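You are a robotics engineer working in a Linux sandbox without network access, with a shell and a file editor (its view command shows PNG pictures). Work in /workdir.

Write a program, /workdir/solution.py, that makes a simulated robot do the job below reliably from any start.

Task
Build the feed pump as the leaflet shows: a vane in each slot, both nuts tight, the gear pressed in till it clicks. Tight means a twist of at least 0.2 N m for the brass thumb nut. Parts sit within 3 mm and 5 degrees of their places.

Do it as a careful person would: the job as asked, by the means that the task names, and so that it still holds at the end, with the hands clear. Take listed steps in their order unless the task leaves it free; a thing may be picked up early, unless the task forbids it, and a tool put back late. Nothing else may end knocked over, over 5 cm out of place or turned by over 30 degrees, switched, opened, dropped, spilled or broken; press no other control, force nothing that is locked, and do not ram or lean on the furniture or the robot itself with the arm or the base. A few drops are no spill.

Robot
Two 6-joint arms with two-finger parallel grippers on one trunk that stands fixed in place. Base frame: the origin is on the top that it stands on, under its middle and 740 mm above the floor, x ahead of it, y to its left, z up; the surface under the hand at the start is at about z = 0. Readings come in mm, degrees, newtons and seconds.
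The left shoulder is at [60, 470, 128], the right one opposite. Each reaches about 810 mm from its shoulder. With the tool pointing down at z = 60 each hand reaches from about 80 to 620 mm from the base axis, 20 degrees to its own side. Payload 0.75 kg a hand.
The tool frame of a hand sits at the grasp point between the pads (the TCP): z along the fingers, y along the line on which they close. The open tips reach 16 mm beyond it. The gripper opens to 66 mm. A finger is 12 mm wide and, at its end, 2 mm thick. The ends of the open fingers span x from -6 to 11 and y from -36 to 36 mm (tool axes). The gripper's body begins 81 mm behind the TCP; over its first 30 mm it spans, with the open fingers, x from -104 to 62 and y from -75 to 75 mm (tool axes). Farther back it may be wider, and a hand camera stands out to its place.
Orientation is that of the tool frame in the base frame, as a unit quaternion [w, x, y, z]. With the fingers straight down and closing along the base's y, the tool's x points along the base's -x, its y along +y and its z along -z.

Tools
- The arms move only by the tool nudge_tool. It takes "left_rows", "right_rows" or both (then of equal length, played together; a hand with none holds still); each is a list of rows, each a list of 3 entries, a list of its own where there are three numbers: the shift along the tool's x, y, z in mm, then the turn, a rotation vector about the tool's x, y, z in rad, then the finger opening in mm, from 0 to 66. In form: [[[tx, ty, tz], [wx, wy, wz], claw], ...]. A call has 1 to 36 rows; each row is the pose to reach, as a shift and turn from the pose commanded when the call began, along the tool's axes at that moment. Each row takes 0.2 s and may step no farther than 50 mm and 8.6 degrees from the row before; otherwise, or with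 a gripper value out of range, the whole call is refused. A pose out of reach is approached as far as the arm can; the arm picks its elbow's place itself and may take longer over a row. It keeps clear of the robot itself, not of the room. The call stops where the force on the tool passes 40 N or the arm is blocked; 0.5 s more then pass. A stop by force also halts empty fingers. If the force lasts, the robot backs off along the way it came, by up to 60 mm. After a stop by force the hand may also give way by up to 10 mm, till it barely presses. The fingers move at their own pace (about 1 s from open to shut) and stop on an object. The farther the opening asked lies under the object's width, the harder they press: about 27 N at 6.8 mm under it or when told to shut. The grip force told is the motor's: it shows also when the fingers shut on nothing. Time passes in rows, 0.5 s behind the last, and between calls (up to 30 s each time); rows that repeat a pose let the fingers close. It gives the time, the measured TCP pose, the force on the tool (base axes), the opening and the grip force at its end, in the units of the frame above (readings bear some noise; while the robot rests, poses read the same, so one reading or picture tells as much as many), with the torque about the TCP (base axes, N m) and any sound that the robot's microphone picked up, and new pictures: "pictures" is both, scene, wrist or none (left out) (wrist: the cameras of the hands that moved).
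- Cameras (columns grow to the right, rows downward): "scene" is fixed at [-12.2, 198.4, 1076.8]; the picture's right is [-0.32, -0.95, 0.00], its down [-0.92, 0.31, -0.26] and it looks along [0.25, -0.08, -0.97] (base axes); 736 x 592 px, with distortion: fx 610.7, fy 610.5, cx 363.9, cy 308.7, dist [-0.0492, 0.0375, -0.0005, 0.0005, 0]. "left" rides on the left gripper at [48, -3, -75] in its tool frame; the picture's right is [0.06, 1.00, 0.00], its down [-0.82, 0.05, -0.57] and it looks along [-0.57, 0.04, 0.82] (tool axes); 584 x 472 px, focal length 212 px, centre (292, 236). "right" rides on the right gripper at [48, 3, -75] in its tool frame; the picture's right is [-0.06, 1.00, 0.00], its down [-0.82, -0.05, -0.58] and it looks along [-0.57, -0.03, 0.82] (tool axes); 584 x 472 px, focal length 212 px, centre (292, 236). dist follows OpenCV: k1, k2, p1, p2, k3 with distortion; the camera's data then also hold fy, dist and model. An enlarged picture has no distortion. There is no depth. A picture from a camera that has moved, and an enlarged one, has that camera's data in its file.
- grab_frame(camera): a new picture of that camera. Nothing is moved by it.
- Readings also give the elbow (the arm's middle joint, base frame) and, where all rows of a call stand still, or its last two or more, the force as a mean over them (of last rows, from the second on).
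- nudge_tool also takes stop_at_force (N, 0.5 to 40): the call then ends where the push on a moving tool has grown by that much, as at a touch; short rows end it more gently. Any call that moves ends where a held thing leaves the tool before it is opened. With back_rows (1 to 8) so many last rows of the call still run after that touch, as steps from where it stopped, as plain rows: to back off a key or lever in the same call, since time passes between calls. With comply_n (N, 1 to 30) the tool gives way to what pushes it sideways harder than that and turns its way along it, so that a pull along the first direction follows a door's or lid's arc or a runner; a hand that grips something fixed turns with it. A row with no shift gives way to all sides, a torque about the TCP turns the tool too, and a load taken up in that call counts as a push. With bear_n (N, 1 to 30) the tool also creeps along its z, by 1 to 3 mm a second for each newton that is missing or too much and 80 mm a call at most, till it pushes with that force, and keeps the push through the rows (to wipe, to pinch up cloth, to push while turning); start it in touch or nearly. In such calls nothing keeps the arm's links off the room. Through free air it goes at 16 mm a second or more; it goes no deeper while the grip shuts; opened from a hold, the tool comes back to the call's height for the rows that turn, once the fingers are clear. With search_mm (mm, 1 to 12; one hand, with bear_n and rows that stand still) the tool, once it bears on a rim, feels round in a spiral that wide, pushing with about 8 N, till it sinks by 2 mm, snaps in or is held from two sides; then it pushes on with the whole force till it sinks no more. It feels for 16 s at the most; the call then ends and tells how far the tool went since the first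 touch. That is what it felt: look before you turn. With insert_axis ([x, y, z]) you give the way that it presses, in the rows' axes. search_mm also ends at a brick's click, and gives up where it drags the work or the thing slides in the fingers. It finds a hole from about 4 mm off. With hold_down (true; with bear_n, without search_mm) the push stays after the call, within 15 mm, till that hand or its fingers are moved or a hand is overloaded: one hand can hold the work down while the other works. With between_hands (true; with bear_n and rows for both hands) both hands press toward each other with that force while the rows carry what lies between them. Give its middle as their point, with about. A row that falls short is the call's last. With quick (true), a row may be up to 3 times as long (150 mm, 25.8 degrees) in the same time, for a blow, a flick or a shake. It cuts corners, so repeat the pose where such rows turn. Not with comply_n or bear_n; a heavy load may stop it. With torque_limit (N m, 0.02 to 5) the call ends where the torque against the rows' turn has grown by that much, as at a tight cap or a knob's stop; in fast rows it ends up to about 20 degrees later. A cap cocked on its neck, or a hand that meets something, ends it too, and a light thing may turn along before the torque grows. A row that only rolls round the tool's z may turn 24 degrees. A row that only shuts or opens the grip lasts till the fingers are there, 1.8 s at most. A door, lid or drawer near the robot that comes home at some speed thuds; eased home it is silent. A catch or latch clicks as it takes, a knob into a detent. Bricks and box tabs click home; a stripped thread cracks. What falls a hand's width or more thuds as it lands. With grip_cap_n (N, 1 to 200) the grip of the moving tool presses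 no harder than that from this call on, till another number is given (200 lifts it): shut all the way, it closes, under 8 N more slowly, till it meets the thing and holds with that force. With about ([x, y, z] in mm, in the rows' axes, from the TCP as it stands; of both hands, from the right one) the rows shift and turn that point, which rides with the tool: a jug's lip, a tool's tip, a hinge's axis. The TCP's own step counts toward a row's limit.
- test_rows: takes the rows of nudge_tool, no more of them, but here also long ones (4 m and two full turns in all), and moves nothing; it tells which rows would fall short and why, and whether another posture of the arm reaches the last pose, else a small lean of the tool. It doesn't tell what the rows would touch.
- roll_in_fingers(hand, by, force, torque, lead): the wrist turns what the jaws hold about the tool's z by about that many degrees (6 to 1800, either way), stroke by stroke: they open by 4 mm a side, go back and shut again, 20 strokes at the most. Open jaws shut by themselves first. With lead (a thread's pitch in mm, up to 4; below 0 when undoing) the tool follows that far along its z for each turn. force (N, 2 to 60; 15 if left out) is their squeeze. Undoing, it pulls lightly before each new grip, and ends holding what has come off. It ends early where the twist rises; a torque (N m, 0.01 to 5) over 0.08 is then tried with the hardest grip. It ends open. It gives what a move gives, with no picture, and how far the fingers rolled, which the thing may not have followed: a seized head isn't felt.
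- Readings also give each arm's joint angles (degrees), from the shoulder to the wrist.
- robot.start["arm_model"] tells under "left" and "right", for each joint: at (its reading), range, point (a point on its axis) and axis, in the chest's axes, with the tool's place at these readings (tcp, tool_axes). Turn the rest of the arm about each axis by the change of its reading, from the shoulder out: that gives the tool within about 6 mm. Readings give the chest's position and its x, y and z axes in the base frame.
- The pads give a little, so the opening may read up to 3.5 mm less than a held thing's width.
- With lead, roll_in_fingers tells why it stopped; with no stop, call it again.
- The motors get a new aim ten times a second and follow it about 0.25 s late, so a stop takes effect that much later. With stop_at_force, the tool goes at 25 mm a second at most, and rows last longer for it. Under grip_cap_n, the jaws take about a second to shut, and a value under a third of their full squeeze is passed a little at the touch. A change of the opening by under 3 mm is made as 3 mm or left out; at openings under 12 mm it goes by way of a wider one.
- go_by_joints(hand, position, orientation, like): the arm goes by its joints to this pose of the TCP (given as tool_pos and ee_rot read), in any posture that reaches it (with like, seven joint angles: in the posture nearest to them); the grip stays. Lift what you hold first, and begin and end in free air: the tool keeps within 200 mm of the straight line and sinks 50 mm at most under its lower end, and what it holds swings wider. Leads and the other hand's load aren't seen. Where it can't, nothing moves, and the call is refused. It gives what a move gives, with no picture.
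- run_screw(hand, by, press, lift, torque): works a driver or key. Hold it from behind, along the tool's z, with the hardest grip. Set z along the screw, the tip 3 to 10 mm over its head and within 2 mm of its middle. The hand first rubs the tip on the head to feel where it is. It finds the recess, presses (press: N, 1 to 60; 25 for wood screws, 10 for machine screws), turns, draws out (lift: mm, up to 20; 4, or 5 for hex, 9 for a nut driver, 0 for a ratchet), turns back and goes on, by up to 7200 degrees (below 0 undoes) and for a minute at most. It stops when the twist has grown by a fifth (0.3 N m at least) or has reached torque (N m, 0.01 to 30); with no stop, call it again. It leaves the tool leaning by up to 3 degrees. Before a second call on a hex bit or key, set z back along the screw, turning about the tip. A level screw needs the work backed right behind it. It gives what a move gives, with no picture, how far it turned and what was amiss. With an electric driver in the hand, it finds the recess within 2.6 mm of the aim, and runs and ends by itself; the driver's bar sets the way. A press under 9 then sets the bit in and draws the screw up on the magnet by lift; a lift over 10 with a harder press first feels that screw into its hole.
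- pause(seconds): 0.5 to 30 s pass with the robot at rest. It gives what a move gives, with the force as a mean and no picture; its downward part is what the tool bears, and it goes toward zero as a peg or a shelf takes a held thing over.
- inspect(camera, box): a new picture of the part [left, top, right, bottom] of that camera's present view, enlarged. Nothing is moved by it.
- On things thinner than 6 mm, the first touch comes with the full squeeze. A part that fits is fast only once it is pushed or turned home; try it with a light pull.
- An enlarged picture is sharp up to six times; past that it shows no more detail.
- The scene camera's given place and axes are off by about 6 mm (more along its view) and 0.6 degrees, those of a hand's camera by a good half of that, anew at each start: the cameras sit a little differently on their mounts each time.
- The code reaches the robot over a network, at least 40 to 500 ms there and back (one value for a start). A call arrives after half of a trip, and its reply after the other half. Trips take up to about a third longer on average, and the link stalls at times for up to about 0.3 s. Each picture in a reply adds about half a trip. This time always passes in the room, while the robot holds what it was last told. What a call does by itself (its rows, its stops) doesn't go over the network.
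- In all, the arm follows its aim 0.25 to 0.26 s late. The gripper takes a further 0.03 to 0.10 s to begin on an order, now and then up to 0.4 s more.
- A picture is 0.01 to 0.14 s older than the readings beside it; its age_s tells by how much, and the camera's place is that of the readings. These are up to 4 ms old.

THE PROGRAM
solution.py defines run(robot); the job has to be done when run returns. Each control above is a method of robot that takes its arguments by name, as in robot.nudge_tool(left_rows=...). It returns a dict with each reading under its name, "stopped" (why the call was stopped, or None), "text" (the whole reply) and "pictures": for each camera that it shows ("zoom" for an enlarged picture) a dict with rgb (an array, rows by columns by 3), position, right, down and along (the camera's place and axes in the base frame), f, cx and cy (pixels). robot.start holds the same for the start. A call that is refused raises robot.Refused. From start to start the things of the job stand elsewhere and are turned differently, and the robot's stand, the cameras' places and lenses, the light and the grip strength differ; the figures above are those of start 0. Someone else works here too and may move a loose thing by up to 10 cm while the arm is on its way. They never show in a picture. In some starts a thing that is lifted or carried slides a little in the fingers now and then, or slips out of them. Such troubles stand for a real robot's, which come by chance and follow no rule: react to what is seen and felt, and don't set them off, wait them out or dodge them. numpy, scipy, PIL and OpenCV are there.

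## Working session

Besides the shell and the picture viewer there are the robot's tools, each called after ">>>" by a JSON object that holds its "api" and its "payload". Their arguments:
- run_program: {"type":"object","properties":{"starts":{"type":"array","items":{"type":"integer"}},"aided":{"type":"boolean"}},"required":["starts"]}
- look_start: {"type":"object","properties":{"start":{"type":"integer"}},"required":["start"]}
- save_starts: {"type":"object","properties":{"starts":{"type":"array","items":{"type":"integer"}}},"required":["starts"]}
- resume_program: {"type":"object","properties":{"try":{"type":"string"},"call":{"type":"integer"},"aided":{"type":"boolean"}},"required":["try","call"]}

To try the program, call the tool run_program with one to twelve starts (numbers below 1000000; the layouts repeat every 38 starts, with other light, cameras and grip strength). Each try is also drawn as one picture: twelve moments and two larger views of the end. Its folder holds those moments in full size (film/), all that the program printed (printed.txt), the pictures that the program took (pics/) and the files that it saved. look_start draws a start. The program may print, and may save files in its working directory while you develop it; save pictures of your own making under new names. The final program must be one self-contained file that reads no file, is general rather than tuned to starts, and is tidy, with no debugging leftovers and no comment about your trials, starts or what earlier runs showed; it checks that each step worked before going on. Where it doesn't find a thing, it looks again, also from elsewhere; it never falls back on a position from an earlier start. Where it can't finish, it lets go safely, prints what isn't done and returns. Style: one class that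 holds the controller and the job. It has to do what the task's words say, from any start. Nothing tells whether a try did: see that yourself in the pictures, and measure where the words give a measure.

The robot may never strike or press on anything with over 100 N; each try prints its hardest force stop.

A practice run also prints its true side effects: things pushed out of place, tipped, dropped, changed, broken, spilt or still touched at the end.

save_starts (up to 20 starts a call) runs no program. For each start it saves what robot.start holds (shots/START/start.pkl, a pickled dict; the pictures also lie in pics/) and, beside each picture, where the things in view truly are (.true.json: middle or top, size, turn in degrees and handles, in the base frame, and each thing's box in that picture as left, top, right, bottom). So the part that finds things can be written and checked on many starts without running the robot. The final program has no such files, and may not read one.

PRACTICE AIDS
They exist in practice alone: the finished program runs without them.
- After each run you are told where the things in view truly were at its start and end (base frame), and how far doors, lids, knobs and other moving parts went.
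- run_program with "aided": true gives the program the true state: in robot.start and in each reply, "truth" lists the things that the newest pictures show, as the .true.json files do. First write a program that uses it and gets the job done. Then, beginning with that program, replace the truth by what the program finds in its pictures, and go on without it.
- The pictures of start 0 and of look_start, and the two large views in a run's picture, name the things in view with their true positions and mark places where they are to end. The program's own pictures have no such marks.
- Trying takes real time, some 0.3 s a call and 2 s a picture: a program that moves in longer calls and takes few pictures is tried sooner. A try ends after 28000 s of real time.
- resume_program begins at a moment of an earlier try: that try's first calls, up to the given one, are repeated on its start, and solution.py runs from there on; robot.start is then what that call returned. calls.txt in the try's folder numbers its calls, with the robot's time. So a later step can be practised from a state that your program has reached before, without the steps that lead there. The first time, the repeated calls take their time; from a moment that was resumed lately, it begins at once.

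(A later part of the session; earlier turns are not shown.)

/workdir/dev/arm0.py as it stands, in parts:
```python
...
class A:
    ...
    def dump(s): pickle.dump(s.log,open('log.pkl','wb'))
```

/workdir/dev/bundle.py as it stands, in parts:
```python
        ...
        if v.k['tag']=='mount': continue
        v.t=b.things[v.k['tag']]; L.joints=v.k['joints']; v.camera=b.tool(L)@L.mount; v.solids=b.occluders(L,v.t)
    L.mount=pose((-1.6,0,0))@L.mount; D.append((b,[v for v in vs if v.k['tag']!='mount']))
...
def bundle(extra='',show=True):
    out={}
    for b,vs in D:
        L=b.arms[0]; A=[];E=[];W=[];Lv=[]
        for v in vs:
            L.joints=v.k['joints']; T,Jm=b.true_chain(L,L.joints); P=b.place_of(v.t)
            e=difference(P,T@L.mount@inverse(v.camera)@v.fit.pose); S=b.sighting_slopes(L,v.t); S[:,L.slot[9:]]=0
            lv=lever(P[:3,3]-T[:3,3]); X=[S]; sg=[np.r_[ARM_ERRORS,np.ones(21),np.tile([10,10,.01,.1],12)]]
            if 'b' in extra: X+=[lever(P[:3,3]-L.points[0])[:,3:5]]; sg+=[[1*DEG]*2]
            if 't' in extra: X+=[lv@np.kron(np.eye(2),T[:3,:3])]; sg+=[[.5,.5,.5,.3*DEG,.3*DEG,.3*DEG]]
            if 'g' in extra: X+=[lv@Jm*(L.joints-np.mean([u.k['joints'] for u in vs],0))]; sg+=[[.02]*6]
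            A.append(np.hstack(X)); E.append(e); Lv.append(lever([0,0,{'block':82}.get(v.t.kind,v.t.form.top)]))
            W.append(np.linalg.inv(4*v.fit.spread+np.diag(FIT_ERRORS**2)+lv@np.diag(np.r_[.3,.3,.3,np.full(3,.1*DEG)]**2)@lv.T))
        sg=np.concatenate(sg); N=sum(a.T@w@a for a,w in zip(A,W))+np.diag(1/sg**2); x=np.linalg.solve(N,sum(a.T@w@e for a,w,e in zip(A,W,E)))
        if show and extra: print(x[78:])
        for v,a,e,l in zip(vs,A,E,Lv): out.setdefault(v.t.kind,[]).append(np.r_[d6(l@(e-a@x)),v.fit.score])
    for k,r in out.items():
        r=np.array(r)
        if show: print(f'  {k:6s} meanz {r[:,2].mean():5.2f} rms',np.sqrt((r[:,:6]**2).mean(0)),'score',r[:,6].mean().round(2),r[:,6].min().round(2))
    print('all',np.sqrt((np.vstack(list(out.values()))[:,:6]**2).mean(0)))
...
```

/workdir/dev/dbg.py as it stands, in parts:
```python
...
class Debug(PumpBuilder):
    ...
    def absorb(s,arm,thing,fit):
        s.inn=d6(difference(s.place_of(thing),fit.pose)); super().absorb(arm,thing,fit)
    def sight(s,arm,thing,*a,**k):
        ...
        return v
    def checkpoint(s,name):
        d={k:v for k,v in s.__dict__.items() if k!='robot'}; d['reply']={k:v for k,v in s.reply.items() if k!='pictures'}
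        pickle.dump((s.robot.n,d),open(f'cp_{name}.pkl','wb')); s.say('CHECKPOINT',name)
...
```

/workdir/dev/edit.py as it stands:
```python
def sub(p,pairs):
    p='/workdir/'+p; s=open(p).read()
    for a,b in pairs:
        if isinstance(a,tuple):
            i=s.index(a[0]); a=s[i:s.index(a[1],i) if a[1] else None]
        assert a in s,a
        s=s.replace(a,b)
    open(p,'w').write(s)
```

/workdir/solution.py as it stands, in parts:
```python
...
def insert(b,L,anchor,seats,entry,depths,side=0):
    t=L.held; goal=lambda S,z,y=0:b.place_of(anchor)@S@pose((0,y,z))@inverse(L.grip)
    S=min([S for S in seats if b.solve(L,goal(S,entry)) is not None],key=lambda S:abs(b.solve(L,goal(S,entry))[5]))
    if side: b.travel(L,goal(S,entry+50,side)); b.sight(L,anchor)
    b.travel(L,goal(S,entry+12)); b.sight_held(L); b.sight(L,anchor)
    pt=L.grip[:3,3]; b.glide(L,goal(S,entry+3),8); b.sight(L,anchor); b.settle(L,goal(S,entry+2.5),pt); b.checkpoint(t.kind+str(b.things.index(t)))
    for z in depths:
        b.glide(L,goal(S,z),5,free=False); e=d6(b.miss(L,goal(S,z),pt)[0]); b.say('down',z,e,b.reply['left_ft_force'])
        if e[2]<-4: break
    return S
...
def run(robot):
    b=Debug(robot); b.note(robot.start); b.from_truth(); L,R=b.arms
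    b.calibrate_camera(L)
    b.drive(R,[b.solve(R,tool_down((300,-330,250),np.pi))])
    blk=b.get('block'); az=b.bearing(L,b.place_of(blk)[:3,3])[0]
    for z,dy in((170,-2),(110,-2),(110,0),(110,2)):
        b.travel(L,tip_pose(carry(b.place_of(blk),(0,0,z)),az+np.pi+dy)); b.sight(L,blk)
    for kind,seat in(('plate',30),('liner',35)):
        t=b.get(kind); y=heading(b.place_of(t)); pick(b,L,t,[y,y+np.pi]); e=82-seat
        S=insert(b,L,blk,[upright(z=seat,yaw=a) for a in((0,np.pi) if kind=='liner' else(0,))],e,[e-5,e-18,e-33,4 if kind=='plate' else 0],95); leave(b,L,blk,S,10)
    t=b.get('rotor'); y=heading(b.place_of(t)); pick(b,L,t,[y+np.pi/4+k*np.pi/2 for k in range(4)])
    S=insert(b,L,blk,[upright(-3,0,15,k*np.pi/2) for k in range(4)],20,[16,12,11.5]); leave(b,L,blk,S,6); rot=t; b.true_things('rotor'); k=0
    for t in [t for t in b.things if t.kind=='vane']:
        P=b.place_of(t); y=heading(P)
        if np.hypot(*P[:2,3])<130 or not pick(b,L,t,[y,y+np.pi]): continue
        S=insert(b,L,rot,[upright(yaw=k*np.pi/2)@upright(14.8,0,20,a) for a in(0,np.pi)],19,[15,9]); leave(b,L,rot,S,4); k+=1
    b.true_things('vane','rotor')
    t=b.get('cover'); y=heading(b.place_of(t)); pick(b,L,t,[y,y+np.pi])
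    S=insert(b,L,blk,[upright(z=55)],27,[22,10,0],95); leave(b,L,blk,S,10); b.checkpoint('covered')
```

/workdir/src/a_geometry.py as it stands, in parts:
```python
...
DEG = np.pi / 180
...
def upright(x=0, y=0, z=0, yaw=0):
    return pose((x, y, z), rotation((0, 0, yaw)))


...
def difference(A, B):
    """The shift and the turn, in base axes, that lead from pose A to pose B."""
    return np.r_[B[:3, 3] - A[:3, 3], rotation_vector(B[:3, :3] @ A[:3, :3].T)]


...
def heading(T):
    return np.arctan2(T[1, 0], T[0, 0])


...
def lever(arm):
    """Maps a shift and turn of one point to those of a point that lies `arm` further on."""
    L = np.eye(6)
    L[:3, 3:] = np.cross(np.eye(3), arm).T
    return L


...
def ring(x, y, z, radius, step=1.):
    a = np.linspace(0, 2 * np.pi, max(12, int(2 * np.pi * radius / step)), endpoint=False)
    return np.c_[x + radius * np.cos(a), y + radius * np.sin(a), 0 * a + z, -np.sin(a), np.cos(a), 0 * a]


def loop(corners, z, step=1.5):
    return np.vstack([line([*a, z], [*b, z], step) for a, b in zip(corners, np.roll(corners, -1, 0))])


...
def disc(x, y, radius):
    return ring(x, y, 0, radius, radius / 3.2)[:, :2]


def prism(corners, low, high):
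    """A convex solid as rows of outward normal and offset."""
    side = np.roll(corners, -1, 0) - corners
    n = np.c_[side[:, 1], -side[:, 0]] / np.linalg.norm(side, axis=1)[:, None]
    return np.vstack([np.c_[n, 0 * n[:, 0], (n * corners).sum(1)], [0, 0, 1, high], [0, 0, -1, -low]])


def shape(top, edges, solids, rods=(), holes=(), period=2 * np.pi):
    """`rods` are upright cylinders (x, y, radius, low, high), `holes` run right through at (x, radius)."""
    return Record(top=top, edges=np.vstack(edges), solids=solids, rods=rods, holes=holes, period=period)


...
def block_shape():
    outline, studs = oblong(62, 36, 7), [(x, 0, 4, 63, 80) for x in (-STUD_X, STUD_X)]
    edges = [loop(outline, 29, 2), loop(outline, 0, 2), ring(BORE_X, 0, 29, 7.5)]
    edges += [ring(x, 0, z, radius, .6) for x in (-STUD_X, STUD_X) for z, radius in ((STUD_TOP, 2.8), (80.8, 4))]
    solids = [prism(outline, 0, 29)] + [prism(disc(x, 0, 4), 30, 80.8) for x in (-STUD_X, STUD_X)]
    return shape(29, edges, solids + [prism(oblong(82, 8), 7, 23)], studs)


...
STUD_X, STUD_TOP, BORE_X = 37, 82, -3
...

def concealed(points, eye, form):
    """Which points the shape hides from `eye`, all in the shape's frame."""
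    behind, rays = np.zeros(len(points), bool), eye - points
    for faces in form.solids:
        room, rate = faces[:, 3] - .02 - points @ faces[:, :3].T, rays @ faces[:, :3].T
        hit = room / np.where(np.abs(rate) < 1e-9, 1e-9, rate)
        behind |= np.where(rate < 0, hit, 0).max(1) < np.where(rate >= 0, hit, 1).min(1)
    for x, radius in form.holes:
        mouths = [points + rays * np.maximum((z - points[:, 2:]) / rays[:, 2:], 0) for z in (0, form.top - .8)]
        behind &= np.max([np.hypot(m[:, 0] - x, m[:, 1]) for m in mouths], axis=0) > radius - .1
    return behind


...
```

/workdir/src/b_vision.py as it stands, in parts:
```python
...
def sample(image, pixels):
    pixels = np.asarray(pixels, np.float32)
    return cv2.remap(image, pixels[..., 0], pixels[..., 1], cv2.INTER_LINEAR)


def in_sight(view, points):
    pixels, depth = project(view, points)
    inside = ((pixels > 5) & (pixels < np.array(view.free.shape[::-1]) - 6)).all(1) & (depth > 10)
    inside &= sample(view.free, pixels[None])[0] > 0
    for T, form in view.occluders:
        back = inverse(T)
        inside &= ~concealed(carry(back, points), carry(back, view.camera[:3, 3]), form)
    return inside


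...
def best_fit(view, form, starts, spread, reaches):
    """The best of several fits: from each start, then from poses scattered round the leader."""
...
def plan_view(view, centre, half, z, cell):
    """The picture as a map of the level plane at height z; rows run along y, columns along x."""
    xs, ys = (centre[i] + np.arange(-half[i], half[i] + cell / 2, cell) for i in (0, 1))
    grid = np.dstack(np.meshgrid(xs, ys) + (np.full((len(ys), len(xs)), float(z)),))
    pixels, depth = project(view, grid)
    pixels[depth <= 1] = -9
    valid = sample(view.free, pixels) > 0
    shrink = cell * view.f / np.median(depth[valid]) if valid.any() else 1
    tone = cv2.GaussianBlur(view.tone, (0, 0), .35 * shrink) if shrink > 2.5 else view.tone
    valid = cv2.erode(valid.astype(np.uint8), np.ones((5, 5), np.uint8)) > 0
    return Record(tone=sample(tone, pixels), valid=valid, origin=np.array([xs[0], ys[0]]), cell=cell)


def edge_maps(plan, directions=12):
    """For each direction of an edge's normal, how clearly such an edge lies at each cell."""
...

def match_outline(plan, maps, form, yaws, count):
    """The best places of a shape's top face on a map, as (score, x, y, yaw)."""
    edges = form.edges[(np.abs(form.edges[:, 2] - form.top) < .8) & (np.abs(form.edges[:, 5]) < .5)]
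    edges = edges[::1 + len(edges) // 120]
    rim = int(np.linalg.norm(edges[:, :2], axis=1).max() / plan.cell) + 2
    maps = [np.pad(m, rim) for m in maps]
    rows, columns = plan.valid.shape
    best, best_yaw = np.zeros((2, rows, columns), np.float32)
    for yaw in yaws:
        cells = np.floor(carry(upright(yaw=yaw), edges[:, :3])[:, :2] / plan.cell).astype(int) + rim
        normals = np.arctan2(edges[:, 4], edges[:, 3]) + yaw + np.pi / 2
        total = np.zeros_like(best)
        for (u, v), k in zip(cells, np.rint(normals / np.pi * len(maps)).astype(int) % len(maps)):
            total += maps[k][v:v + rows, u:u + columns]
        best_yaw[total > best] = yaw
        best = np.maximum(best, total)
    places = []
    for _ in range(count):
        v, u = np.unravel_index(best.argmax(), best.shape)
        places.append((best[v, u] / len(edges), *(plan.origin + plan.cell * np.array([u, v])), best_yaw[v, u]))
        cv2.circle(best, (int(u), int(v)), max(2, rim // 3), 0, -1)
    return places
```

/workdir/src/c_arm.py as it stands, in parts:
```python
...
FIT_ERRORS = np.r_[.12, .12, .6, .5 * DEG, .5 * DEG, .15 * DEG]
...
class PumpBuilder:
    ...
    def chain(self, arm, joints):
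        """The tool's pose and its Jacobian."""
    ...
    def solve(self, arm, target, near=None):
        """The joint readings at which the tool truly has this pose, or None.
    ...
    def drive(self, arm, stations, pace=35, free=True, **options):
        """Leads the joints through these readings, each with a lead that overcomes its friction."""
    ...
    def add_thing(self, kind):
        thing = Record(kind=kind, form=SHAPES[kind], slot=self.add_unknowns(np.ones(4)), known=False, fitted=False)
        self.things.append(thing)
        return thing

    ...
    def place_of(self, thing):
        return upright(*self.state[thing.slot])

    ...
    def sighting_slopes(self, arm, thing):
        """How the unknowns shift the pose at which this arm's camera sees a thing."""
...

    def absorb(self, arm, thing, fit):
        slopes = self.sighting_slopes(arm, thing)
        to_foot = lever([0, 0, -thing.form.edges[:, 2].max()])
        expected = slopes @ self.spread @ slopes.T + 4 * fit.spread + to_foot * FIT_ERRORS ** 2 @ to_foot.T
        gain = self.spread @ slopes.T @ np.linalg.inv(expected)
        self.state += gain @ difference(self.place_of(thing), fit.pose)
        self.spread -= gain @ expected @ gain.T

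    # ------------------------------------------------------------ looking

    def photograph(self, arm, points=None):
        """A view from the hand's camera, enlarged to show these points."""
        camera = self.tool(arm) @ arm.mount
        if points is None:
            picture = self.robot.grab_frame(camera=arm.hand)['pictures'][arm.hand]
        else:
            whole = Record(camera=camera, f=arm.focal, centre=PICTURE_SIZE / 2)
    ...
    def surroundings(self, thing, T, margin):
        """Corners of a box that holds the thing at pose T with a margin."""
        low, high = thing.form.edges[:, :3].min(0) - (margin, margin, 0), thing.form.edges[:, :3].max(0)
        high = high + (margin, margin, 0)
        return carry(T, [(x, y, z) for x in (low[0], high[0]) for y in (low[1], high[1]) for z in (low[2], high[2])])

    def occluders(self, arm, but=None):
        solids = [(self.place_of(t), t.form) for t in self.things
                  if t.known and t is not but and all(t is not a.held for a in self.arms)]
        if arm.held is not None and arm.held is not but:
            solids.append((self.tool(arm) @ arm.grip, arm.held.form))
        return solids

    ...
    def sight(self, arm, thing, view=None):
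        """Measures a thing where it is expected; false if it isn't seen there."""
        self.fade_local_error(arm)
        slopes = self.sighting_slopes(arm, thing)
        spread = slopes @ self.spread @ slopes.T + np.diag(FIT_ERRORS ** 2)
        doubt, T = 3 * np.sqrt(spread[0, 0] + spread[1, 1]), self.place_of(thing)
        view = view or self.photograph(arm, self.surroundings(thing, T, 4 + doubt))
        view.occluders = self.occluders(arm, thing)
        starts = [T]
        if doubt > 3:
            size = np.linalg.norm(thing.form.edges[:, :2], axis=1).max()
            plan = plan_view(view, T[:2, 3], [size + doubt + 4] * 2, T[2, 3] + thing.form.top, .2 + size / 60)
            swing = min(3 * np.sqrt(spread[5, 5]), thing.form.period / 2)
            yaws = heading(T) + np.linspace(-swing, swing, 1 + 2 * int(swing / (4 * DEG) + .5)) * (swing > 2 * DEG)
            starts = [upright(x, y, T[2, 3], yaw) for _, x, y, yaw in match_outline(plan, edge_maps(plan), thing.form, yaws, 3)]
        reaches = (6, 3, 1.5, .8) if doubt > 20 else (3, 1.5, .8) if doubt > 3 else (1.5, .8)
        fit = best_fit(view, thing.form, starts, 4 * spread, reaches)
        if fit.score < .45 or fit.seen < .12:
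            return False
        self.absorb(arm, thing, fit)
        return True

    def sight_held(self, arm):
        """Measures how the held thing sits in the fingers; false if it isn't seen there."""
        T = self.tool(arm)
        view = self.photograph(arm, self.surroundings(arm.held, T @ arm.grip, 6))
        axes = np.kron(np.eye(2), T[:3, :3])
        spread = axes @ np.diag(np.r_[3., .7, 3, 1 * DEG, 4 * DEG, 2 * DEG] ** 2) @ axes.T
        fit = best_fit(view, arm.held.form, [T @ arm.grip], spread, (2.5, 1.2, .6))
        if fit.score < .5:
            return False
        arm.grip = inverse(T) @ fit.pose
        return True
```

```bash
cd /workdir/runs; cut -c1-140 014_start32/log.txt; sed -n 6,22p 014_start1/log.txt | cut -c1-140
```

```text
[1 t0] mount left True #1 score 0.94 seen 1.00 [ 1.94 -0.82 -2.03 -0.01 -0.24 -0.22]
[6 t12] sight left block True #2 score 0.69 seen 1.00 inn [ 7.38  3.28 -3.27  0.62 -0.53 -1.85] at [ 91.68 232.01  -0.    -0.88]
[8 t14] sight left block True #3 score 0.64 seen 1.00 inn [-1.99  1.21 -0.73  0.38  0.44  0.18] at [ 91.4  231.77  -0.    -0.7 ]
[10 t19] sight left block True #4 score 0.62 seen 1.00 inn [ 0.76 -0.15  1.82 -0.32 -0.68 -0.25] at [ 91.28 231.81  -0.    -0.73]
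[12 t24] sight left block True #5 score 0.69 seen 0.99 inn [ 0.02  0.62  0.77  0.57 -0.27 -0.05] at [ 91.2  231.72   0.    -0.64]
[14 t30] sight left plate True #6 score 0.69 seen 1.00 inn [ 2.97 -1.42  2.43 -0.31 -0.5  -0.96] at [359.8  388.33  12.02 -98.58]
[16 t33] sight left plate True #7 score 0.77 seen 1.00 inn [-0.32  0.19  0.05  0.01 -0.45  0.01] at [359.48 388.26  12.02 -98.63]
[17 t35] settle True 0 [ 0.26 -0.56  0.87 -0.14  0.27  0.07] -> [ 0.26 -0.56  0.87 -0.14  0.27  0.07]
[18 t36] closed 55.7 32.4 [ 0.15 -0.34  0.77 -0.08  0.25  0.09]
[20 t39] held plate True #8 score 0.79 seen 0.94 change [ 0.2   0.02  0.31 -0.33  0.15 -0.03] w 55.7
[22 t44] sight left block True #9 score 0.69 seen 0.58 inn [ 0.48 -1.5   2.57 -1.08 -0.39 -0.01] at [ 90.54 231.92  -0.04  -0.14]
[24 t46] held plate True #10 score 0.78 seen 0.94 change [-0.01  0.   -0.01  0.12  0.02 -0.02] w 55.7
[25 t46] sight left block True #11 score 0.75 seen 0.18 inn [10.26 17.84 -0.31  0.06  0.64  0.16] at [ 88.78 232.69  -0.01   2.58]
[27 t49] sight left block False #12 score 0.08 seen 0.24 inn None at [ 88.78 232.69  -0.01   2.58]
[30 t54] settle True 3 [-1.36  0.62 -0.53 -0.03  0.07  0.09] -> [ 0.21  0.12 -0.62  0.13  0.11  0.07]
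[30 t54] CHECKPOINT plate1
[31 t56] down 47 [ 0.16  0.37 -1.49  0.32  0.09  0.08] [-0.9, 1.3, 0.3]
[32 t59] down 34 [-0.63  2.59 -4.66  0.97  0.23 -0.21] [-0.4, 1.3, 9.3]
[36 t63] sight left plate False #13 score 0.23 seen 0.99 inn None at [ 88.78 232.69  29.99   2.58]
[37 t63]    TRUE plate [102.0, 289.0, 19.0] 0.0 tilt 143 [0.0, 38.0]
[40 t69] sight left liner True #14 score 0.59 seen 1.00 inn [ 1.6  -5.05 -1.73 -1.96 -0.76  3.24] at [382.74 217.28  -0.02  92.08]
[42 t71] sight left liner True #15 score 0.63 seen 1.00 inn [ 0.88 -0.6  -0.3  -1.11 -1.36  0.13] at [382.66 217.07  -0.03  92.22]
[44 t75] settle True 1 [-0.72  0.26  1.13 -0.05 -0.12 -0.26] -> [ 0.08  0.01  0.31 -0.19 -0.42  0.22]
[45 t77] closed 56.0 32.7 [ 0.21  0.23  0.31 -0.13 -0.47  0.1 ]
[47 t79] held liner True #16 score 0.62 seen 0.89 change [-0.33  0.28  0.47 -0.75 -0.92  0.03] w 56.0
[49 t84] sight left block True #17 score 0.69 seen 0.61 inn [-7.78 -3.27 -0.64  0.37 -0.02  0.05] at [ 88.45 231.95  -0.01   0.52]
[51 t86] held liner True #18 score 0.62 seen 0.89 change [ 0.15  0.03 -0.22 -0.25  0.41  0.  ] w 56.0
[52 t86] sight left block True #19 score 0.64 seen 0.49 inn [ 2.3  -2.33 -2.98 -0.28 -1.62 -1.  ] at [ 88.04 231.71  -0.01   0.4 ]
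[54 t89] sight left block True #20 score 0.70 seen 0.35 inn [-0.08 -0.64  1.91 -0.31 -0.25  0.32] at [ 88.08 231.56  -0.01   0.49]
[55 t91] settle True 1 [-0.38  1.54 -0.39  0.49 -0.25 -0.18] -> [-0.02 -0.23 -0.24 -0.02  0.1  -0.22]
[55 t91] CHECKPOINT liner2
[56 t93] down 42 [ 0.22 -0.28 -0.12  0.02 -0.16 -0.2 ] [0.0, -0.1, -5.1]
[57 t95] down 29 [ 0.23  0.02 -0.84  0.09 -0.05 -0.17] [1.0, -1.5, -5.9]
[58 t98] down 14 [-0.17  0.2  -0.82  0.33  0.11 -0.14] [-0.2, -0.8, -5.9]
[59 t100] down 0 [-0.27  0.86 -0.39  0.15  0.04 -0.07] [1.4, -2.1, -4.8]
[63 t104] sight left liner True #21 score 0.60 seen 0.88 inn [-0.01  0.3  -3.67  0.01 -0.24  0.13] at [  88.07  231.57   34.82 -179.43]
[64 t104]    TRUE liner [90.0, 232.0, 42.0] 180.0 tilt 0 [32.0, 52.0]
[67 t108] sight left rotor True #22 score 0.76 seen 1.00 inn [-0.79 -1.48 -0.1  -1.27 -1.31  1.1 ] at [310.3   74.64  -0.   168.06]
[69 t111] sight left rotor True #23 score 0.72 seen 1.00 inn [ 1.12 -0.95 -0.38 -0.66 -0.34 -0.04] at [310.87  74.21  -0.01 167.98]
[72 t116] settle True 2 [-0.36  0.96 -0.35  0.44  0.15 -0.04] -> [-0.09  0.75 -0.57  0.4   0.03 -0.12]
[73 t118] closed 41.2 32.9 [-0.13  0.83 -0.47  0.36  0.12 -0.08]
[75 t120] held rotor True #24 score 0.72 seen 0.89 change [-1.25 -0.16  0.48  0.3  -1.11  0.15] w 41.2
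[77 t124] held rotor True #25 score 0.74 seen 0.89 change [-0.04  0.05  0.18 -0.04 -0.04  0.03] w 41.2
[78 t124] sight left block True #26 score 0.67 seen 0.59 inn [-0.61 -2.07 -0.47 -0.34 -0.16  0.6 ] at [ 88.23 231.23   0.15   0.48]
[80 t127] sight left block True #27 score 0.60 seen 0.56 inn [-0.15  0.01 -0.6   0.13 -0.11  0.21] at [ 88.23 231.24   0.15   0.52]
[81 t129] settle True 1 [ 0.48  0.26 -1.14  0.05 -0.03  0.38] -> [ 0.04 -0.18 -0.38 -0.14  0.06 -0.09]
[81 t129] CHECKPOINT rotor3
[82 t131] down 16 [-0.23 -1.04  0.43  0.07 -0.03 -0.09] [0.9, -0.3, -1.9]
[83 t133] down 12 [-0.6   1.25  0.35  0.36  0.07 -0.11] [1.3, -3.6, -2.5]
[84 t134] down 11.5 [-0.66  1.26  0.26  0.28  0.1   0.09] [0.3, -2.3, -2.6]
[88 t139] sight left rotor True #28 score 0.80 seen 0.99 inn [ 0.63 -0.63 -3.6  -0.47 -0.42  0.16] at [  85.28  231.18   14.99 -179.37]
[89 t139]    TRUE rotor [88.0, 232.0, 32.0] -180.0 tilt 0 [12.0, 51.0]
[91 t139]    TRUE rotor [88.0, 232.0, 32.0] -180.0 tilt 0 [12.0, 51.0]
[93 t142] sight left vane True #29 score 0.85 seen 1.00 inn [-2.15 -0.99  5.01 -0.17 -0.17  0.7 ] at [202.86  93.71   0.02 -33.56]
[95 t145] sight left vane True #30 score 0.89 seen 1.00 inn [ 0.17 -0.53  0.53 -1.27 -1.65  0.26] at [202.77  93.54   0.02 -33.44]
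[97 t148] settle True 1 [ 0.38  1.13  0.01  0.04  0.16 -0.  ] -> [-0.11 -0.26 -0.07 -0.19  0.02  0.05]
[98 t150] closed 3.9 32.8 [ 0.01 -0.17 -0.18 -0.19 -0.04  0.08]
[100 t152] held vane True #31 score 0.80 seen 0.39 change [-0.31 -0.28  0.65  0.67 -1.58 -0.43] w 3.9
[102 t156] held vane True #32 score 0.86 seen 0.38 change [-0.01 -0.05  0.49  0.25  0.37  0.98] w 3.9
[103 t156] sight left rotor True #33 score 0.77 seen 0.28 inn [-1.27 -2.53 -2.42 -2.1   0.07 -0.25] at [  85.21  231.09   14.93 -179.34]
[105 t158] sight left rotor True #34 score 0.79 seen 0.31 inn [-0.04 -0.52 -2.31 -0.31  0.61  0.16] at [  85.23  231.07   14.9  -179.35]
[111 t168] settle False 6 [-0.3  -0.57 -1.37  0.22  0.16 -0.15] -> [-0.05 -0.39  1.22 -0.17  0.05 -0.06]
[111 t168] CHECKPOINT vane4
[112 t170] down 15 [-0.14  0.02 -1.04  0.15 -0.15  0.03] [-0.2, 1.0, -0.5]
[113 t172] down 9 [-0.09  0.22 -0.58  0.21 -0.08 -0.06] [0.0, 1.5, 0.3]
[117 t177] sight left vane True #35 score 0.76 seen 0.41 inn [-0.85 -0.33  0.22  0.18  0.21  4.66] at [ 70.13 230.78  34.89   1.81]
[121 t183] sight left vane True #36 score 0.82 seen 1.00 inn [-2.84 -1.21 -0.47  0.05 -0.49  0.34] at [176.4  -16.96  -0.   -89.89]
[123 t185] sight left vane True #37 score 0.89 seen 1.00 inn [-0.14  0.03 -0.73 -1.12 -0.73  0.69] at [176.14 -16.61  -0.02 -89.63]
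[128 t194] settle True 4 [-0.2  -0.96 -0.1  -0.04  0.16  0.04] -> [ 0.39 -0.49 -0.42  0.02 -0.11  0.02]
[129 t195] closed 3.9 33.3 [ 0.27 -0.35 -0.44  0.03 -0.08  0.02]
[131 t197] held vane True #38 score 0.86 seen 0.42 change [-1.14  0.39  2.65 -1.28  0.56  0.47] w 3.9
   STOP nudge_tool stopped in row 9 (left hand): the held thing left the tool; the commanded pose is now the measured one
   HEARD heard: thud
[133 t200] held vane False #39 score 0.11 seen 0.32 change [0. 0. 0. 0. 0. 0.] w 0.0
[134 t200] sight left rotor True #40 score 0.81 seen 1.00 inn [-0.89 -1.21 -3.36 -0.79  0.12  0.26] at [  85.39  231.14   14.84 -179.52]
[136 t204] sight left rotor True #41 score 0.72 seen 0.99 inn [ 0.28  0.16 -0.06  1.09 -0.38 -0.03] at [  85.39  231.12   14.83 -179.54]
[142 t214] settle False 6 [-0.39  3.89 -6.65  1.54  0.16  0.16] -> [ 0.03 -0.58 -0.39  0.32  0.03  0.04]
[14 t30] sight left plate True #6 score 0.69 seen 1.00 inn [-3.66  1.23 -1.09 -0.31  0.37  1.16] at [391.61 257.45  11.99 -90.33]
[16 t32] sight left plate True #7 score 0.76 seen 1.00 inn [-0.38  0.03 -0.55  0.07  0.07  0.06] at [391.5  257.24  11.98 -90.26]
[18 t36] settle True 1 [-1.37  0.41 -0.99 -0.03  0.06  0.12] -> [ 0.2   0.62  0.36  0.17 -0.14  0.03]
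[19 t38] closed 55.4 33.8 [ 0.08  0.61  0.27  0.16 -0.11  0.05]
[21 t40] held plate True #8 score 0.81 seen 0.94 change [ 0.05  0.03  0.3  -0.02  0.03  0.05] w 55.4
[23 t43] sight left block True #9 score 0.63 seen 0.53 inn [-0.99  0.98 -0.89  0.1   1.02  0.07] at [299.08  99.8    0.02 -89.36]
[25 t45] held plate True #10 score 0.82 seen 0.94 change [ 0.04 -0.03  0.06 -0.22 -0.02 -0.02] w 55.4
[26 t45] sight left block True #11 score 0.77 seen 0.17 inn [14.91 -1.82  1.2  -0.1  -0.37 -0.09] at [299.58  97.56   0.07 -88.95]
[28 t47] sight left block False #12 score 0.39 seen 0.47 inn None at [299.58  97.56   0.07 -88.95]
[34 t57] settle False 6 [-0.86  0.   -3.92  0.28  0.33  0.06] -> [-0.49  0.07  0.02  0.11  0.21  0.16]
[34 t57] CHECKPOINT plate1
[35 t60] down 47 [-0.44  1.04 -1.81  0.17  0.25  0.01] [0.5, -1.6, -1.7]
[36 t62] down 34 [ -1.31   2.48 -12.61   1.23   0.7   -0.02] [-0.5, 1.0, 9.8]
[40 t66] sight left plate False #13 score 0.27 seen 0.98 inn None at [299.58  97.56  30.07 -88.95]
[41 t66]    TRUE plate [346.0, 93.0, 23.0] -90.0 tilt 129 [0.0, 47.0]
[44 t69] sight left liner True #14 score 0.60 seen 1.00 inn [-2.87 -0.21  0.7  -0.59  0.77  1.42] at [246.26 299.33   0.01 -85.88]
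[46 t72] sight left liner True #15 score 0.72 seen 1.00 inn [-0.82  0.41  0.36  0.09  1.09  0.01] at [246.44 299.13   0.01 -85.8 ]
```

```bash
cd /workdir; python - <<'E'
import sys; sys.path.insert(0,'dev')
from edit import sub
sub('src/a_geometry.py',[
("loop(outline, 29, 2), loop(outline, 0, 2), ring(BORE_X, 0, 29, 7.5)","loop(outline, 31, 2), loop(outline, 0, 2), ring(BORE_X, 0, 31, 7.5)"),
("[prism(outline, 0, 29)] + [prism(disc(x, 0, 4), 30, 80.8)","[prism(outline, 0, 31)] + [prism(disc(x, 0, 4), 31, 80.8)"),("shape(29, edges","shape(31, edges"),
("def concealed(points, eye, form):","def concealed(points, eye, form, margin=0.):"),
("Which points the shape hides from `eye`, all in the shape's frame.","Which points the shape, widened by `margin`, hides from `eye`; all in the shape's frame."),
("        room, rate = faces[:, 3] - .02 - points @ faces[:, :3].T, rays @ faces[:, :3].T\n","        room = faces[:, 3] + margin * (faces[:, 2] == 0) - .02 - points @ faces[:, :3].T\n        rate = rays @ faces[:, :3].T\n"),
("> radius - .1","> radius - .1 - margin / 2")])
sub('src/b_vision.py',[
("view.camera[:3, 3]), form)","view.camera[:3, 3]), form, .8)"),
("    valid = sample(view.free, pixels) > 0\n","    valid = sample(view.free, pixels) > 0\n    if view.occluders:\n        valid[valid] = in_sight(view, grid[valid])\n"),
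("sample(view.free, pixels[None])[0] > 0","view.free[tuple(np.where(inside, np.rint(pixels).T, 0).astype(int)[::-1])] > 0"),
("def match_outline(plan, maps, form, yaws, count):","def match_outline(plan, maps, form, yaws, count, allowed=True):"),
("    places = []\n","    places, best = [], best * allowed\n"),
("    return Record(tone=sample(tone, pixels), valid=valid, origin=np.array([xs[0], ys[0]]), cell=cell)","    return Record(tone=sample(tone, pixels), valid=valid, places=grid[..., :2], cell=cell)"),
("*(plan.origin + plan.cell * np.array([u, v]))","*plan.places[v, u]"),
])
sub('src/c_arm.py',[
(("    def absorb","    # ------------------------------------------------------------ looking"),'''    def absorb(self, arm, thing, fit):
        """Learns from a sighting, unless it is too far from what was expected."""
        slopes, to_foot = self.sighting_slopes(arm, thing), lever([0, 0, -thing.form.edges[:, 2].max()])
        expected = slopes @ self.spread @ slopes.T + 4 * fit.spread + to_foot * FIT_ERRORS ** 2 @ to_foot.T
        surprise = difference(self.place_of(thing), fit.pose)
        if surprise @ np.linalg.solve(expected, surprise) > 40:
            return False
        gain = self.spread @ slopes.T @ np.linalg.inv(expected)
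        self.state += gain @ surprise
        self.spread -= gain @ expected @ gain.T
        return True

'''),
(("        doubt, T = 3 *","    def sight_held"),'''        doubt, T = 3.5 * np.sqrt(max(spread[0, 0], spread[1, 1])), self.place_of(thing)
        view = view or self.photograph(arm, self.surroundings(thing, T, 4 + doubt))
        view.occluders = self.occluders(arm, thing)
        starts = [T]
        if doubt > 3:
            size = np.linalg.norm(thing.form.edges[:, :2], axis=1).max()
            plan = plan_view(view, T[:2, 3], [size + doubt + 4] * 2, T[2, 3] + thing.form.top, .2 + size / 70)
            swing = min(3 * np.sqrt(spread[5, 5]), thing.form.period / 2)
            yaws = heading(T) + np.arange(-int(swing / (4 * DEG)), int(swing / (4 * DEG)) + 1) * 4 * DEG
            allowed = np.linalg.norm(plan.places - T[:2, 3], axis=2) < doubt
            places = match_outline(plan, edge_maps(plan), thing.form, yaws, 1 + 2 * (doubt > 8), allowed)
            starts += [upright(x, y, T[2, 3], yaw) for _, x, y, yaw in places]
        reaches = (6, 3, 1.5, .8) if doubt > 20 else (3, 1.5, .8) if doubt > 6 else (1.5, .8)
        fit = best_fit(view, thing.form, starts, 4 * spread, reaches)
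        return fit.score > .45 and fit.seen > .12 and self.absorb(arm, thing, fit)

'''),
("thing = Record(kind=kind,","thing = Record(number=len(self.things), kind=kind,"),
])
sub('dev/dbg.py',[("super().absorb(arm,thing,fit)","return super().absorb(arm,thing,fit)"),
("    def checkpoint(s,name):",'''    def drive(s,arm,stations,pace=35,free=True,**k):
        rec=dict(hand=arm.hand,before=arm.joints,aim0=arm.aim,stations=np.array(stations),lag=arm.lag.copy(),free=free,held=arm.held and arm.held.kind,pace=pace,n=s.robot.n)
        ok=super().drive(arm,stations,pace,free,**k); rec.update(after=arm.joints,ok=ok,J=s.chain(arm,arm.joints)[1])
        pickle.dump(rec,open('drives.pkl','ab')); return ok
    def checkpoint(s,name):''')])
sub('solution.py',[("b.things.index(t)","t.number"),("('plate',30),('liner',35)","('plate',32),('liner',37)"),("upright(-3,0,15,","upright(-3,0,17,"),("[upright(z=55)],27,[22,10,0]","[upright(z=57)],25,[20,10,0]")])
E
dev/build.sh; sed -i 's/v.solids=/v.occluders=/; s/L.slot\[9:\]/L.slot[15:]/' dev/bundle.py
```

```text
(no output)
```

>>> {"api": "run_program", "payload": {"starts": [1,32], "aided": true}}

```text
start 1: the program crashed; ended at 115 s after 75 calls; force stops 0; side effects: none; picture: runs/015_start1/film.png
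truly, at the start (base frame, mm): feed pump block middle [300.0, 100.0, 41.0], turned -90.0 degrees; bronze wear plate middle [393.0, 257.0, 15.0], turned -91.0 degrees; pump liner middle [248.0, 299.0, 10.0], turned -87.0 degrees; pump rotor middle [437.0, 132.0, 20.0], turned 56.0 degrees; pump vane middle [434.0, -129.0, 10.0], turned -114.0 degrees; pump vane middle [163.0, -78.0, 10.0], turned -10.0 degrees; pump vane middle [215.0, 9.0, 10.0], turned 50.0 degrees; pump vane middle [48.0, 54.0, 10.0], turned -28.0 degrees; pump cover middle [139.0, 159.0, 5.0], turned 141.0 degrees; brass thumb nut middle [408.0, 3.0, 8.0], turned -41.0 degrees; brass thumb nut middle [233.0, -48.0, 8.0], turned -77.0 degrees; drive gear middle [381.0, 64.0, 21.0], turned -170.0 degrees; shaft rack middle [370.0, -100.0, 13.0], turned -90.0 degrees; vane rack middle [290.0, -100.0, 6.0], turned -90.0 degrees; plate rest middle [393.0, 257.0, 6.0], turned -91.0 degrees; leaflet middle [597.0, 129.0, 133.0], turned -86.0 degrees
truly, at the end (base frame, mm): feed pump block middle [300.0, 100.0, 41.0], turned -90.0 degrees; bronze wear plate middle [371.0, 154.0, 3.0], turned -73.0 degrees; pump liner middle [300.0, 100.0, 42.0], turned -90.0 degrees; pump rotor middle [441.0, 145.0, 17.0], turned 116.0 degrees; pump vane middle [434.0, -129.0, 10.0], turned -114.0 degrees; pump vane middle [163.0, -78.0, 10.0], turned -10.0 degrees; pump vane middle [215.0, 9.0, 10.0], turned 50.0 degrees; pump vane middle [48.0, 54.0, 10.0], turned -28.0 degrees; pump cover middle [139.0, 159.0, 5.0], turned 141.0 degrees; brass thumb nut middle [408.0, 3.0, 8.0], turned -41.0 degrees; brass thumb nut middle [233.0, -48.0, 8.0], turned -77.0 degrees; drive gear middle [377.0, 74.0, 13.0],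 turned -167.0 degrees; plate rest middle [393.0, 257.0, 6.0], turned -91.0 degrees; vane rack middle [290.0, -100.0, 6.0], turned -90.0 degrees; shaft rack middle [370.0, -100.0, 13.0], turned -90.0 degrees; leaflet middle [597.0, 129.0, 133.0], turned -86.0 degrees
Traceback (most recent call last):
  File "solution.py", line 42, in run
    S=insert(b,L,blk,[upright(-3,0,17,k*np.pi/2) for k in range(4)],20,[16,12,11.5]); leave(b,L,blk,S,6); rot=t; b.true_things('rotor'); k=0
  File "solution.py", line 22, in insert
    b.travel(L,goal(S,entry+12)); b.sight_held(L); b.sight(L,anchor)
                                  ~~~~~~~~~~~~^^^
  File "/workdir/dev/dbg.py", line 49, in sight_held
    g=arm.grip; ok=super().sight_held(arm,*a,**k)
                   ~~~~~~~~~~~~~~~~~~^^^^^^^^^^^^
  File "/workdir/pump.py", line 742, in sight_held
    view = self.photograph(arm, self.surroundings(arm.held, T @ arm.grip, 6))
                                ~~~~~~~~~~~~~~~~~^^^^^^^^^^^^^^^^^^^^^^^^^^^
  File "/workdir/pump.py", line 684, in surroundings
    low, high = thing.form.edges[:, :3].min(0) - (margin, margin, 0), thing.form.edges[:, :3].max(0)
                ^^^^^^^^^^
AttributeError: 'NoneType' object has no attribute 'form'

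start 32: the program crashed; ended at 219 s after 149 calls; force stops 0; side effects: none; picture: runs/015_start32/film.png
truly, at the start (base frame, mm): feed pump block middle [91.0, 232.0, 41.0], turned 0.0 degrees; bronze wear plate middle [358.0, 388.0, 15.0], turned -98.0 degrees; pump liner middle [382.0, 220.0, 10.0], turned 89.0 degrees; pump rotor middle [312.0, 75.0, 20.0], turned 167.0 degrees; pump vane middle [204.0, 95.0, 10.0], turned -34.0 degrees; pump vane middle [179.0, -16.0, 10.0], turned -90.0 degrees; pump vane middle [389.0, 18.0, 10.0], turned 105.0 degrees; pump vane middle [332.0, 157.0, 10.0], turned -80.0 degrees; pump cover middle [259.0, 288.0, 5.0], turned -93.0 degrees; brass thumb nut middle [240.0, 162.0, 8.0], turned 34.0 degrees; brass thumb nut middle [417.0, -101.0, 8.0], turned -33.0 degrees; drive gear middle [237.0, -232.0, 21.0], turned 117.0 degrees; leaflet middle [519.0, -650.0, 133.0], turned -90.0 degrees; scrap tray middle [225.0, -465.0, 13.0], turned -90.0 degrees; plate rest middle [358.0, 388.0, 6.0], turned -98.0 degrees; leaflet middle [569.0, 178.0, 133.0], turned -93.0 degrees
truly, at the end (base frame, mm): feed pump block middle [91.0, 232.0, 41.0], turned 0.0 degrees; bronze wear plate middle [90.0, 232.0, 35.0], turned 0.0 degrees; pump liner middle [90.0, 231.0, 47.0], turned 180.0 degrees; pump rotor middle [87.0, 231.0, 37.0], turned 176.0 degrees; pump vane middle [70.0, 233.0, 61.0], turned -2.0 degrees; pump vane middle [86.0, 217.0, 47.0], turned -93.0 degrees; pump vane middle [389.0, 18.0, 10.0], turned 105.0 degrees; pump vane middle [332.0, 157.0, 10.0], turned -80.0 degrees; pump cover middle [259.0, 288.0, 5.0], turned -93.0 degrees; brass thumb nut middle [240.0, 162.0, 8.0],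 turned 34.0 degrees; brass thumb nut middle [417.0, -101.0, 8.0], turned -33.0 degrees; drive gear middle [237.0, -232.0, 21.0], turned 117.0 degrees; scrap tray middle [225.0, -465.0, 13.0], turned -90.0 degrees; vane rack middle [240.0, -50.0, 6.0], turned -90.0 degrees; plate rest middle [358.0, 388.0, 6.0], turned -98.0 degrees; sooty nozzle middle [225.0, -650.0, 121.0], turned -90.0 degrees
Traceback (most recent call last):
  File "solution.py", line 45, in run
    if np.hypot(*P[:2,3])<130 or not pick(b,L,t,[y,y+np.pi]): continue
                                     ~~~~^^^^^^^^^^^^^^^^^^^
  File "solution.py", line 12, in pick
    b.travel(L,G(Y(),70)); b.sight(L,t); b.glide(L,G(Y(),t.form.top-zt+10));
    ~~~~~~~~^^^^^^^^^^^^^
  File "/workdir/pump.py", line 597, in travel
    return self.drive(arm, up + down[::-1] + [goal], 45)
           ~~~~~~~~~~^^^^^^^^^^^^^^^^^^^^^^^^^^^^^^^^^^^
  File "/workdir/dev/dbg.py", line 61, in drive
    ok=super().drive(arm,stations,pace,free,**k); rec.update(after=arm.joints,ok=ok,J=s.chain(arm,arm.joints)[1])
  File "/workdir/pump.py", line 528, in drive
    done = self.play(arm, aims + [pushed] * 3 + [last + arm.lag[:, 0]], **options)
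  File "/workdir/pump.py", line 503, in play
    self.note(self.robot.nudge_tool(**{arm.hand + '_rows': rows}, **options))
              ~~~~~~~~~~~~~~~~~~~~~^^^^^^^^^^^^^^^^^^^^^^^^^^^^^^^^^^^^^^^^^
  File "/workdir/dev/dbg.py", line 29, in g
    s.n+=1; r=f(**kw)
              ~^^^^^^
Refused: row 2 steps farther than a row can; nothing moved
```

```bash
cd /workdir/runs; wc -l ../pump.py ../src/*; sed -n '2,27p' 015_start1/log.txt | cut -c1-140; sed -n '/sight left rotor/,$p' 015_start32/log.txt | cut -c1-140; cat 015_start1/calls.txt | sed -n 25,32p | cut -c1-200
```

```text
  750 ../pump.py
  207 ../src/a_geometry.py
  151 ../src/b_vision.py
  392 ../src/c_arm.py
 1500 total
[6 t11] sight left block True #2 score 0.71 seen 1.00 inn [  2.4  -23.41   0.76  -3.69  -2.42   2.32] at [298.44 100.1   -0.   -88.63]
[8 t13] sight left block True #3 score 0.72 seen 1.00 inn [-0.75 -0.78  0.05 -0.3  -0.25  0.04] at [298.02 100.15  -0.   -88.85]
[10 t19] sight left block True #4 score 0.74 seen 1.00 inn [ 0.1  -0.33  0.42 -0.06  0.03 -0.1 ] at [298.04 100.12  -0.   -88.93]
[12 t24] sight left block True #5 score 0.78 seen 1.00 inn [-0.6   0.41  0.1   0.16  0.35  0.17] at [298.06 100.07  -0.   -88.87]
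[14 t30] sight left plate True #6 score 0.68 seen 1.00 inn [-3.85  1.32  0.31 -0.07  0.29  1.31] at [391.2  257.48  12.01 -90.2 ]
[16 t32] sight left plate True #7 score 0.78 seen 1.00 inn [ 0.09 -0.33 -0.21  0.05  0.1   0.02] at [391.2  257.38  12.01 -90.17]
[18 t36] settle True 1 [-0.34  0.77 -1.2   0.04  0.11 -0.08] -> [-0.13  0.13 -0.44 -0.03  0.08 -0.08]
[19 t38] closed 55.4 32.6 [-1.2   0.58 -0.45  0.15  0.36 -0.13]
[21 t40] held plate True #8 score 0.81 seen 0.94 change [ 0.16  0.01  0.2  -0.03 -0.03 -0.23] w 55.4
   STOP nudge_tool stopped in row 11 (left hand): the held thing left the tool; the commanded pose is now the measured one
   HEARD heard: thud
[23 t43] sight left block True #9 score 0.66 seen 0.71 inn [ 0.5  -0.23 -0.38 -0.07 -0.11  0.17] at [299.3   99.61  -0.01 -89.37]
[25 t45] held plate False #10 score 0.11 seen 0.60 change [0. 0. 0. 0. 0. 0.] w 0.0
[26 t45] sight left block True #11 score 0.84 seen 0.23 inn [-0.06 -0.26 -1.53  0.09  0.09  0.08] at [299.27  99.6   -0.01 -89.31]
[28 t48] sight left block True #12 score 0.86 seen 0.23 inn [ 0.18  0.14 -0.46 -0.01 -0.07 -0.08] at [299.27  99.63  -0.01 -89.32]
[29 t50] settle True 1 [-1.05 -0.04 -5.02  0.51  0.53 -0.02] -> [-0.01  0.09  0.1  -0.05 -0.12  0.48]
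[29 t50] CHECKPOINT plate1
[30 t52] down 45 [-0.65  0.33 -3.14  0.28  0.25 -0.11] [-0.8, 2.2, -1.2]
[31 t54] down 32 [ 0.38  1.25 -1.75  0.35  0.34  0.29] [-0.8, 0.4, -0.4]
[32 t57] down 17 [-0.25  1.58 -3.27  0.4   0.18 -0.02] [-1.3, 1.2, -1.5]
[33 t60] down 4 [-2.03  1.11 -2.33  0.28  0.32  0.05] [-0.6, 2.4, -1.1]
[37 t64] sight left plate False #13 score 0.22 seen 0.90 inn None at [299.27  99.63  31.99 -89.32]
[38 t64]    TRUE plate [371.0, 154.0, 3.0] -73.0 tilt 0 [0.0, 5.0]
[41 t68] sight left liner True #14 score 0.58 seen 1.00 inn [-1.87 -1.08  0.03 -0.97  1.1   0.52] at [247.05 298.72   0.   -86.6 ]
[43 t70] sight left liner True #15 score 0.73 seen 1.00 inn [-0.07 -0.47  0.53  0.16 -0.24 -0.  ] at [246.82 298.62   0.01 -86.63]
[50 t82] settle False 6 [-0.34 -0.48 -1.94  0.17  0.13  0.06] -> [ 0.24  1.29 -0.15  0.4  -0.08  0.37]
[66 t106] sight left rotor True #22 score 0.76 seen 1.00 inn [ 0.44  0.3  -0.78 -0.48  0.27  0.15] at [312.57  75.44  -0.01 167.18]
[68 t109] sight left rotor True #23 score 0.73 seen 1.00 inn [ 0.08 -0.16 -0.6  -0.12  0.18  0.13] at [312.7   75.43  -0.02 167.26]
[72 t116] settle True 3 [-0.16 -0.49 -1.27  0.1   0.21 -0.06] -> [-0.49  0.39 -0.97  0.39  0.2   0.06]
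[73 t118] closed 41.2 32.5 [-0.61  0.21 -0.88  0.35  0.28  0.08]
[75 t120] held rotor True #24 score 0.72 seen 0.89 change [-0.21 -0.34  0.49  0.45 -0.32  0.11] w 41.2
[77 t124] held rotor False #25 score 0.20 seen 0.89 change [0. 0. 0. 0. 0. 0.] w 41.2
[78 t124] sight left block True #26 score 0.60 seen 0.55 inn [ 0.4  -0.26 -0.69 -0.1  -0.1   0.12] at [ 90.67 232.13  -0.14  -0.27]
[80 t127] sight left block True #27 score 0.65 seen 0.57 inn [ 0.27  0.71 -0.09  0.41 -0.06 -0.04] at [ 90.67 232.14  -0.14  -0.29]
[81 t129] settle True 1 [ 0.29 -0.4  -0.93  0.28 -0.01 -0.03] -> [-0.01  0.08 -0.11  0.22  0.02 -0.08]
[81 t129] CHECKPOINT rotor3
[82 t131] down 16 [-0.16 -0.19  0.31  0.01  0.13 -0.23] [0.8, -1.9, -3.1]
[83 t133] down 12 [-0.36  0.17  0.45 -0.04  0.07 -0.01] [0.8, -1.6, -2.2]
[84 t134] down 11.5 [-0.08  0.74 -2.49  0.52  0.07 -0.07] [-0.3, -0.5, -2.1]
[88 t139] sight left rotor True #28 score 0.84 seen 0.99 inn [-0.19  0.25  0.23  0.1  -0.24 -3.48] at [ 87.51 232.21  16.87 177.14]
[89 t139]    TRUE rotor [87.0, 232.0, 37.0] 176.0 tilt 0 [17.0, 56.0]
[91 t139]    TRUE rotor [87.0, 232.0, 37.0] 176.0 tilt 0 [17.0, 56.0]
[93 t143] sight left vane True #29 score 0.81 seen 1.00 inn [ 0.4   2.84  8.2   0.75 -0.52  1.41] at [205.71  96.64   0.03 -33.12]
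[95 t145] sight left vane True #30 score 0.87 seen 1.00 inn [-0.08 -0.11  0.3  -0.28 -0.94 -0.22] at [205.58  96.56   0.03 -33.24]
[99 t152] settle True 3 [-0.65 -0.69  0.56 -0.21  0.08 -0.11] -> [-0.32  0.25  0.01  0.01 -0.11 -0.11]
[100 t153] closed 3.9 33.1 [-0.11  0.16 -0.08  0.   -0.17 -0.19]
[102 t155] held vane True #31 score 0.82 seen 0.46 change [ 0.48  0.17 -1.48 -1.04 -0.24  0.28] w 3.9
[104 t159] held vane True #32 score 0.82 seen 0.47 change [ 0.26 -0.   -0.47  0.07 -2.83 -0.08] w 3.9
[105 t159] sight left rotor True #33 score 0.85 seen 0.28 inn [-0.47  0.21 -0.38  0.3   1.44 -0.21] at [ 87.54 232.2   16.87 177.02]
[107 t162] sight left rotor True #34 score 0.84 seen 0.31 inn [-0.1   0.16 -0.13  0.32  0.4  -0.1 ] at [ 87.55 232.19  16.87 177.  ]
[113 t172] settle False 6 [-0.1  -0.16 -1.22  0.04 -0.05 -0.15] -> [-0.14  1.21 -1.14  0.26  0.05  0.01]
[113 t172] CHECKPOINT vane4
[114 t174] down 15 [ 1.71  1.46 -5.17  0.71 -0.02 -0.02] [-1.8, 4.3, 18.9]
[118 t178] sight left vane False #35 score 0.32 seen 0.46 inn None at [ 72.77 232.96  36.87  -3.  ]
[122 t184] sight left vane True #36 score 0.76 seen 1.00 inn [ 2.24  1.41 -1.24  0.51 -0.51  0.77] at [180.66 -14.69  -0.01 -89.3 ]
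[124 t186] sight left vane True #37 score 0.86 seen 1.00 inn [ 0.06  0.02 -1.01 -0.63 -0.17 -0.31] at [180.62 -14.42  -0.02 -89.44]
[131 t198] settle False 6 [ 0.71 -0.96  1.59 -0.38 -0.4  -0.11] -> [ 1.5  -0.79  0.88 -0.38 -0.33 -0.01]
[132 t199] closed 3.9 33.2 [ 1.51 -0.97  0.67 -0.45 -0.34 -0.01]
[134 t202] held vane True #38 score 0.88 seen 0.28 change [-1.19 -0.1   2.52  0.56  0.99 -0.73] w 3.9
[136 t205] held vane True #39 score 0.85 seen 0.29 change [ 0.55  0.11 -1.22  0.29 -0.91 -0.49] w 3.9
[137 t205] sight left rotor True #40 score 0.76 seen 0.98 inn [-0.09 -0.21 -0.04  0.43  0.26  0.2 ] at [ 87.55 232.16  16.86 177.  ]
[139 t208] sight left rotor True #41 score 0.76 seen 0.89 inn [ 0.12  0.44 -0.02  0.73  0.02  0.04] at [ 87.56 232.15  16.86 177.  ]
[140 t210] settle True 1 [ 0.69  0.48 -0.66  0.06  0.13  0.17] -> [ 0.1   0.17 -0.08 -0.12  0.14 -0.02]
[140 t210] CHECKPOINT vane5
[141 t212] down 15 [-0.   -0.28  1.1  -0.12 -0.05 -0.02] [0.2, -0.6, -0.2]
[142 t214] down 9 [ 0.2  -0.59  0.46  0.09  0.06 -0.09] [0.8, 0.8, -1.8]
[146 t218] sight left vane False #42 score 0.00 seen 0.00 inn None at [ 86.79 217.37  36.86 -93.  ]
25 45.3 s inspect
26 45.5 s inspect
27 47.9 s nudge_tool
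28 47.9 s inspect
29 49.6 s nudge_tool
30 51.9 s nudge_tool
31 54.5 s nudge_tool
32 57.1 s nudge_tool
```

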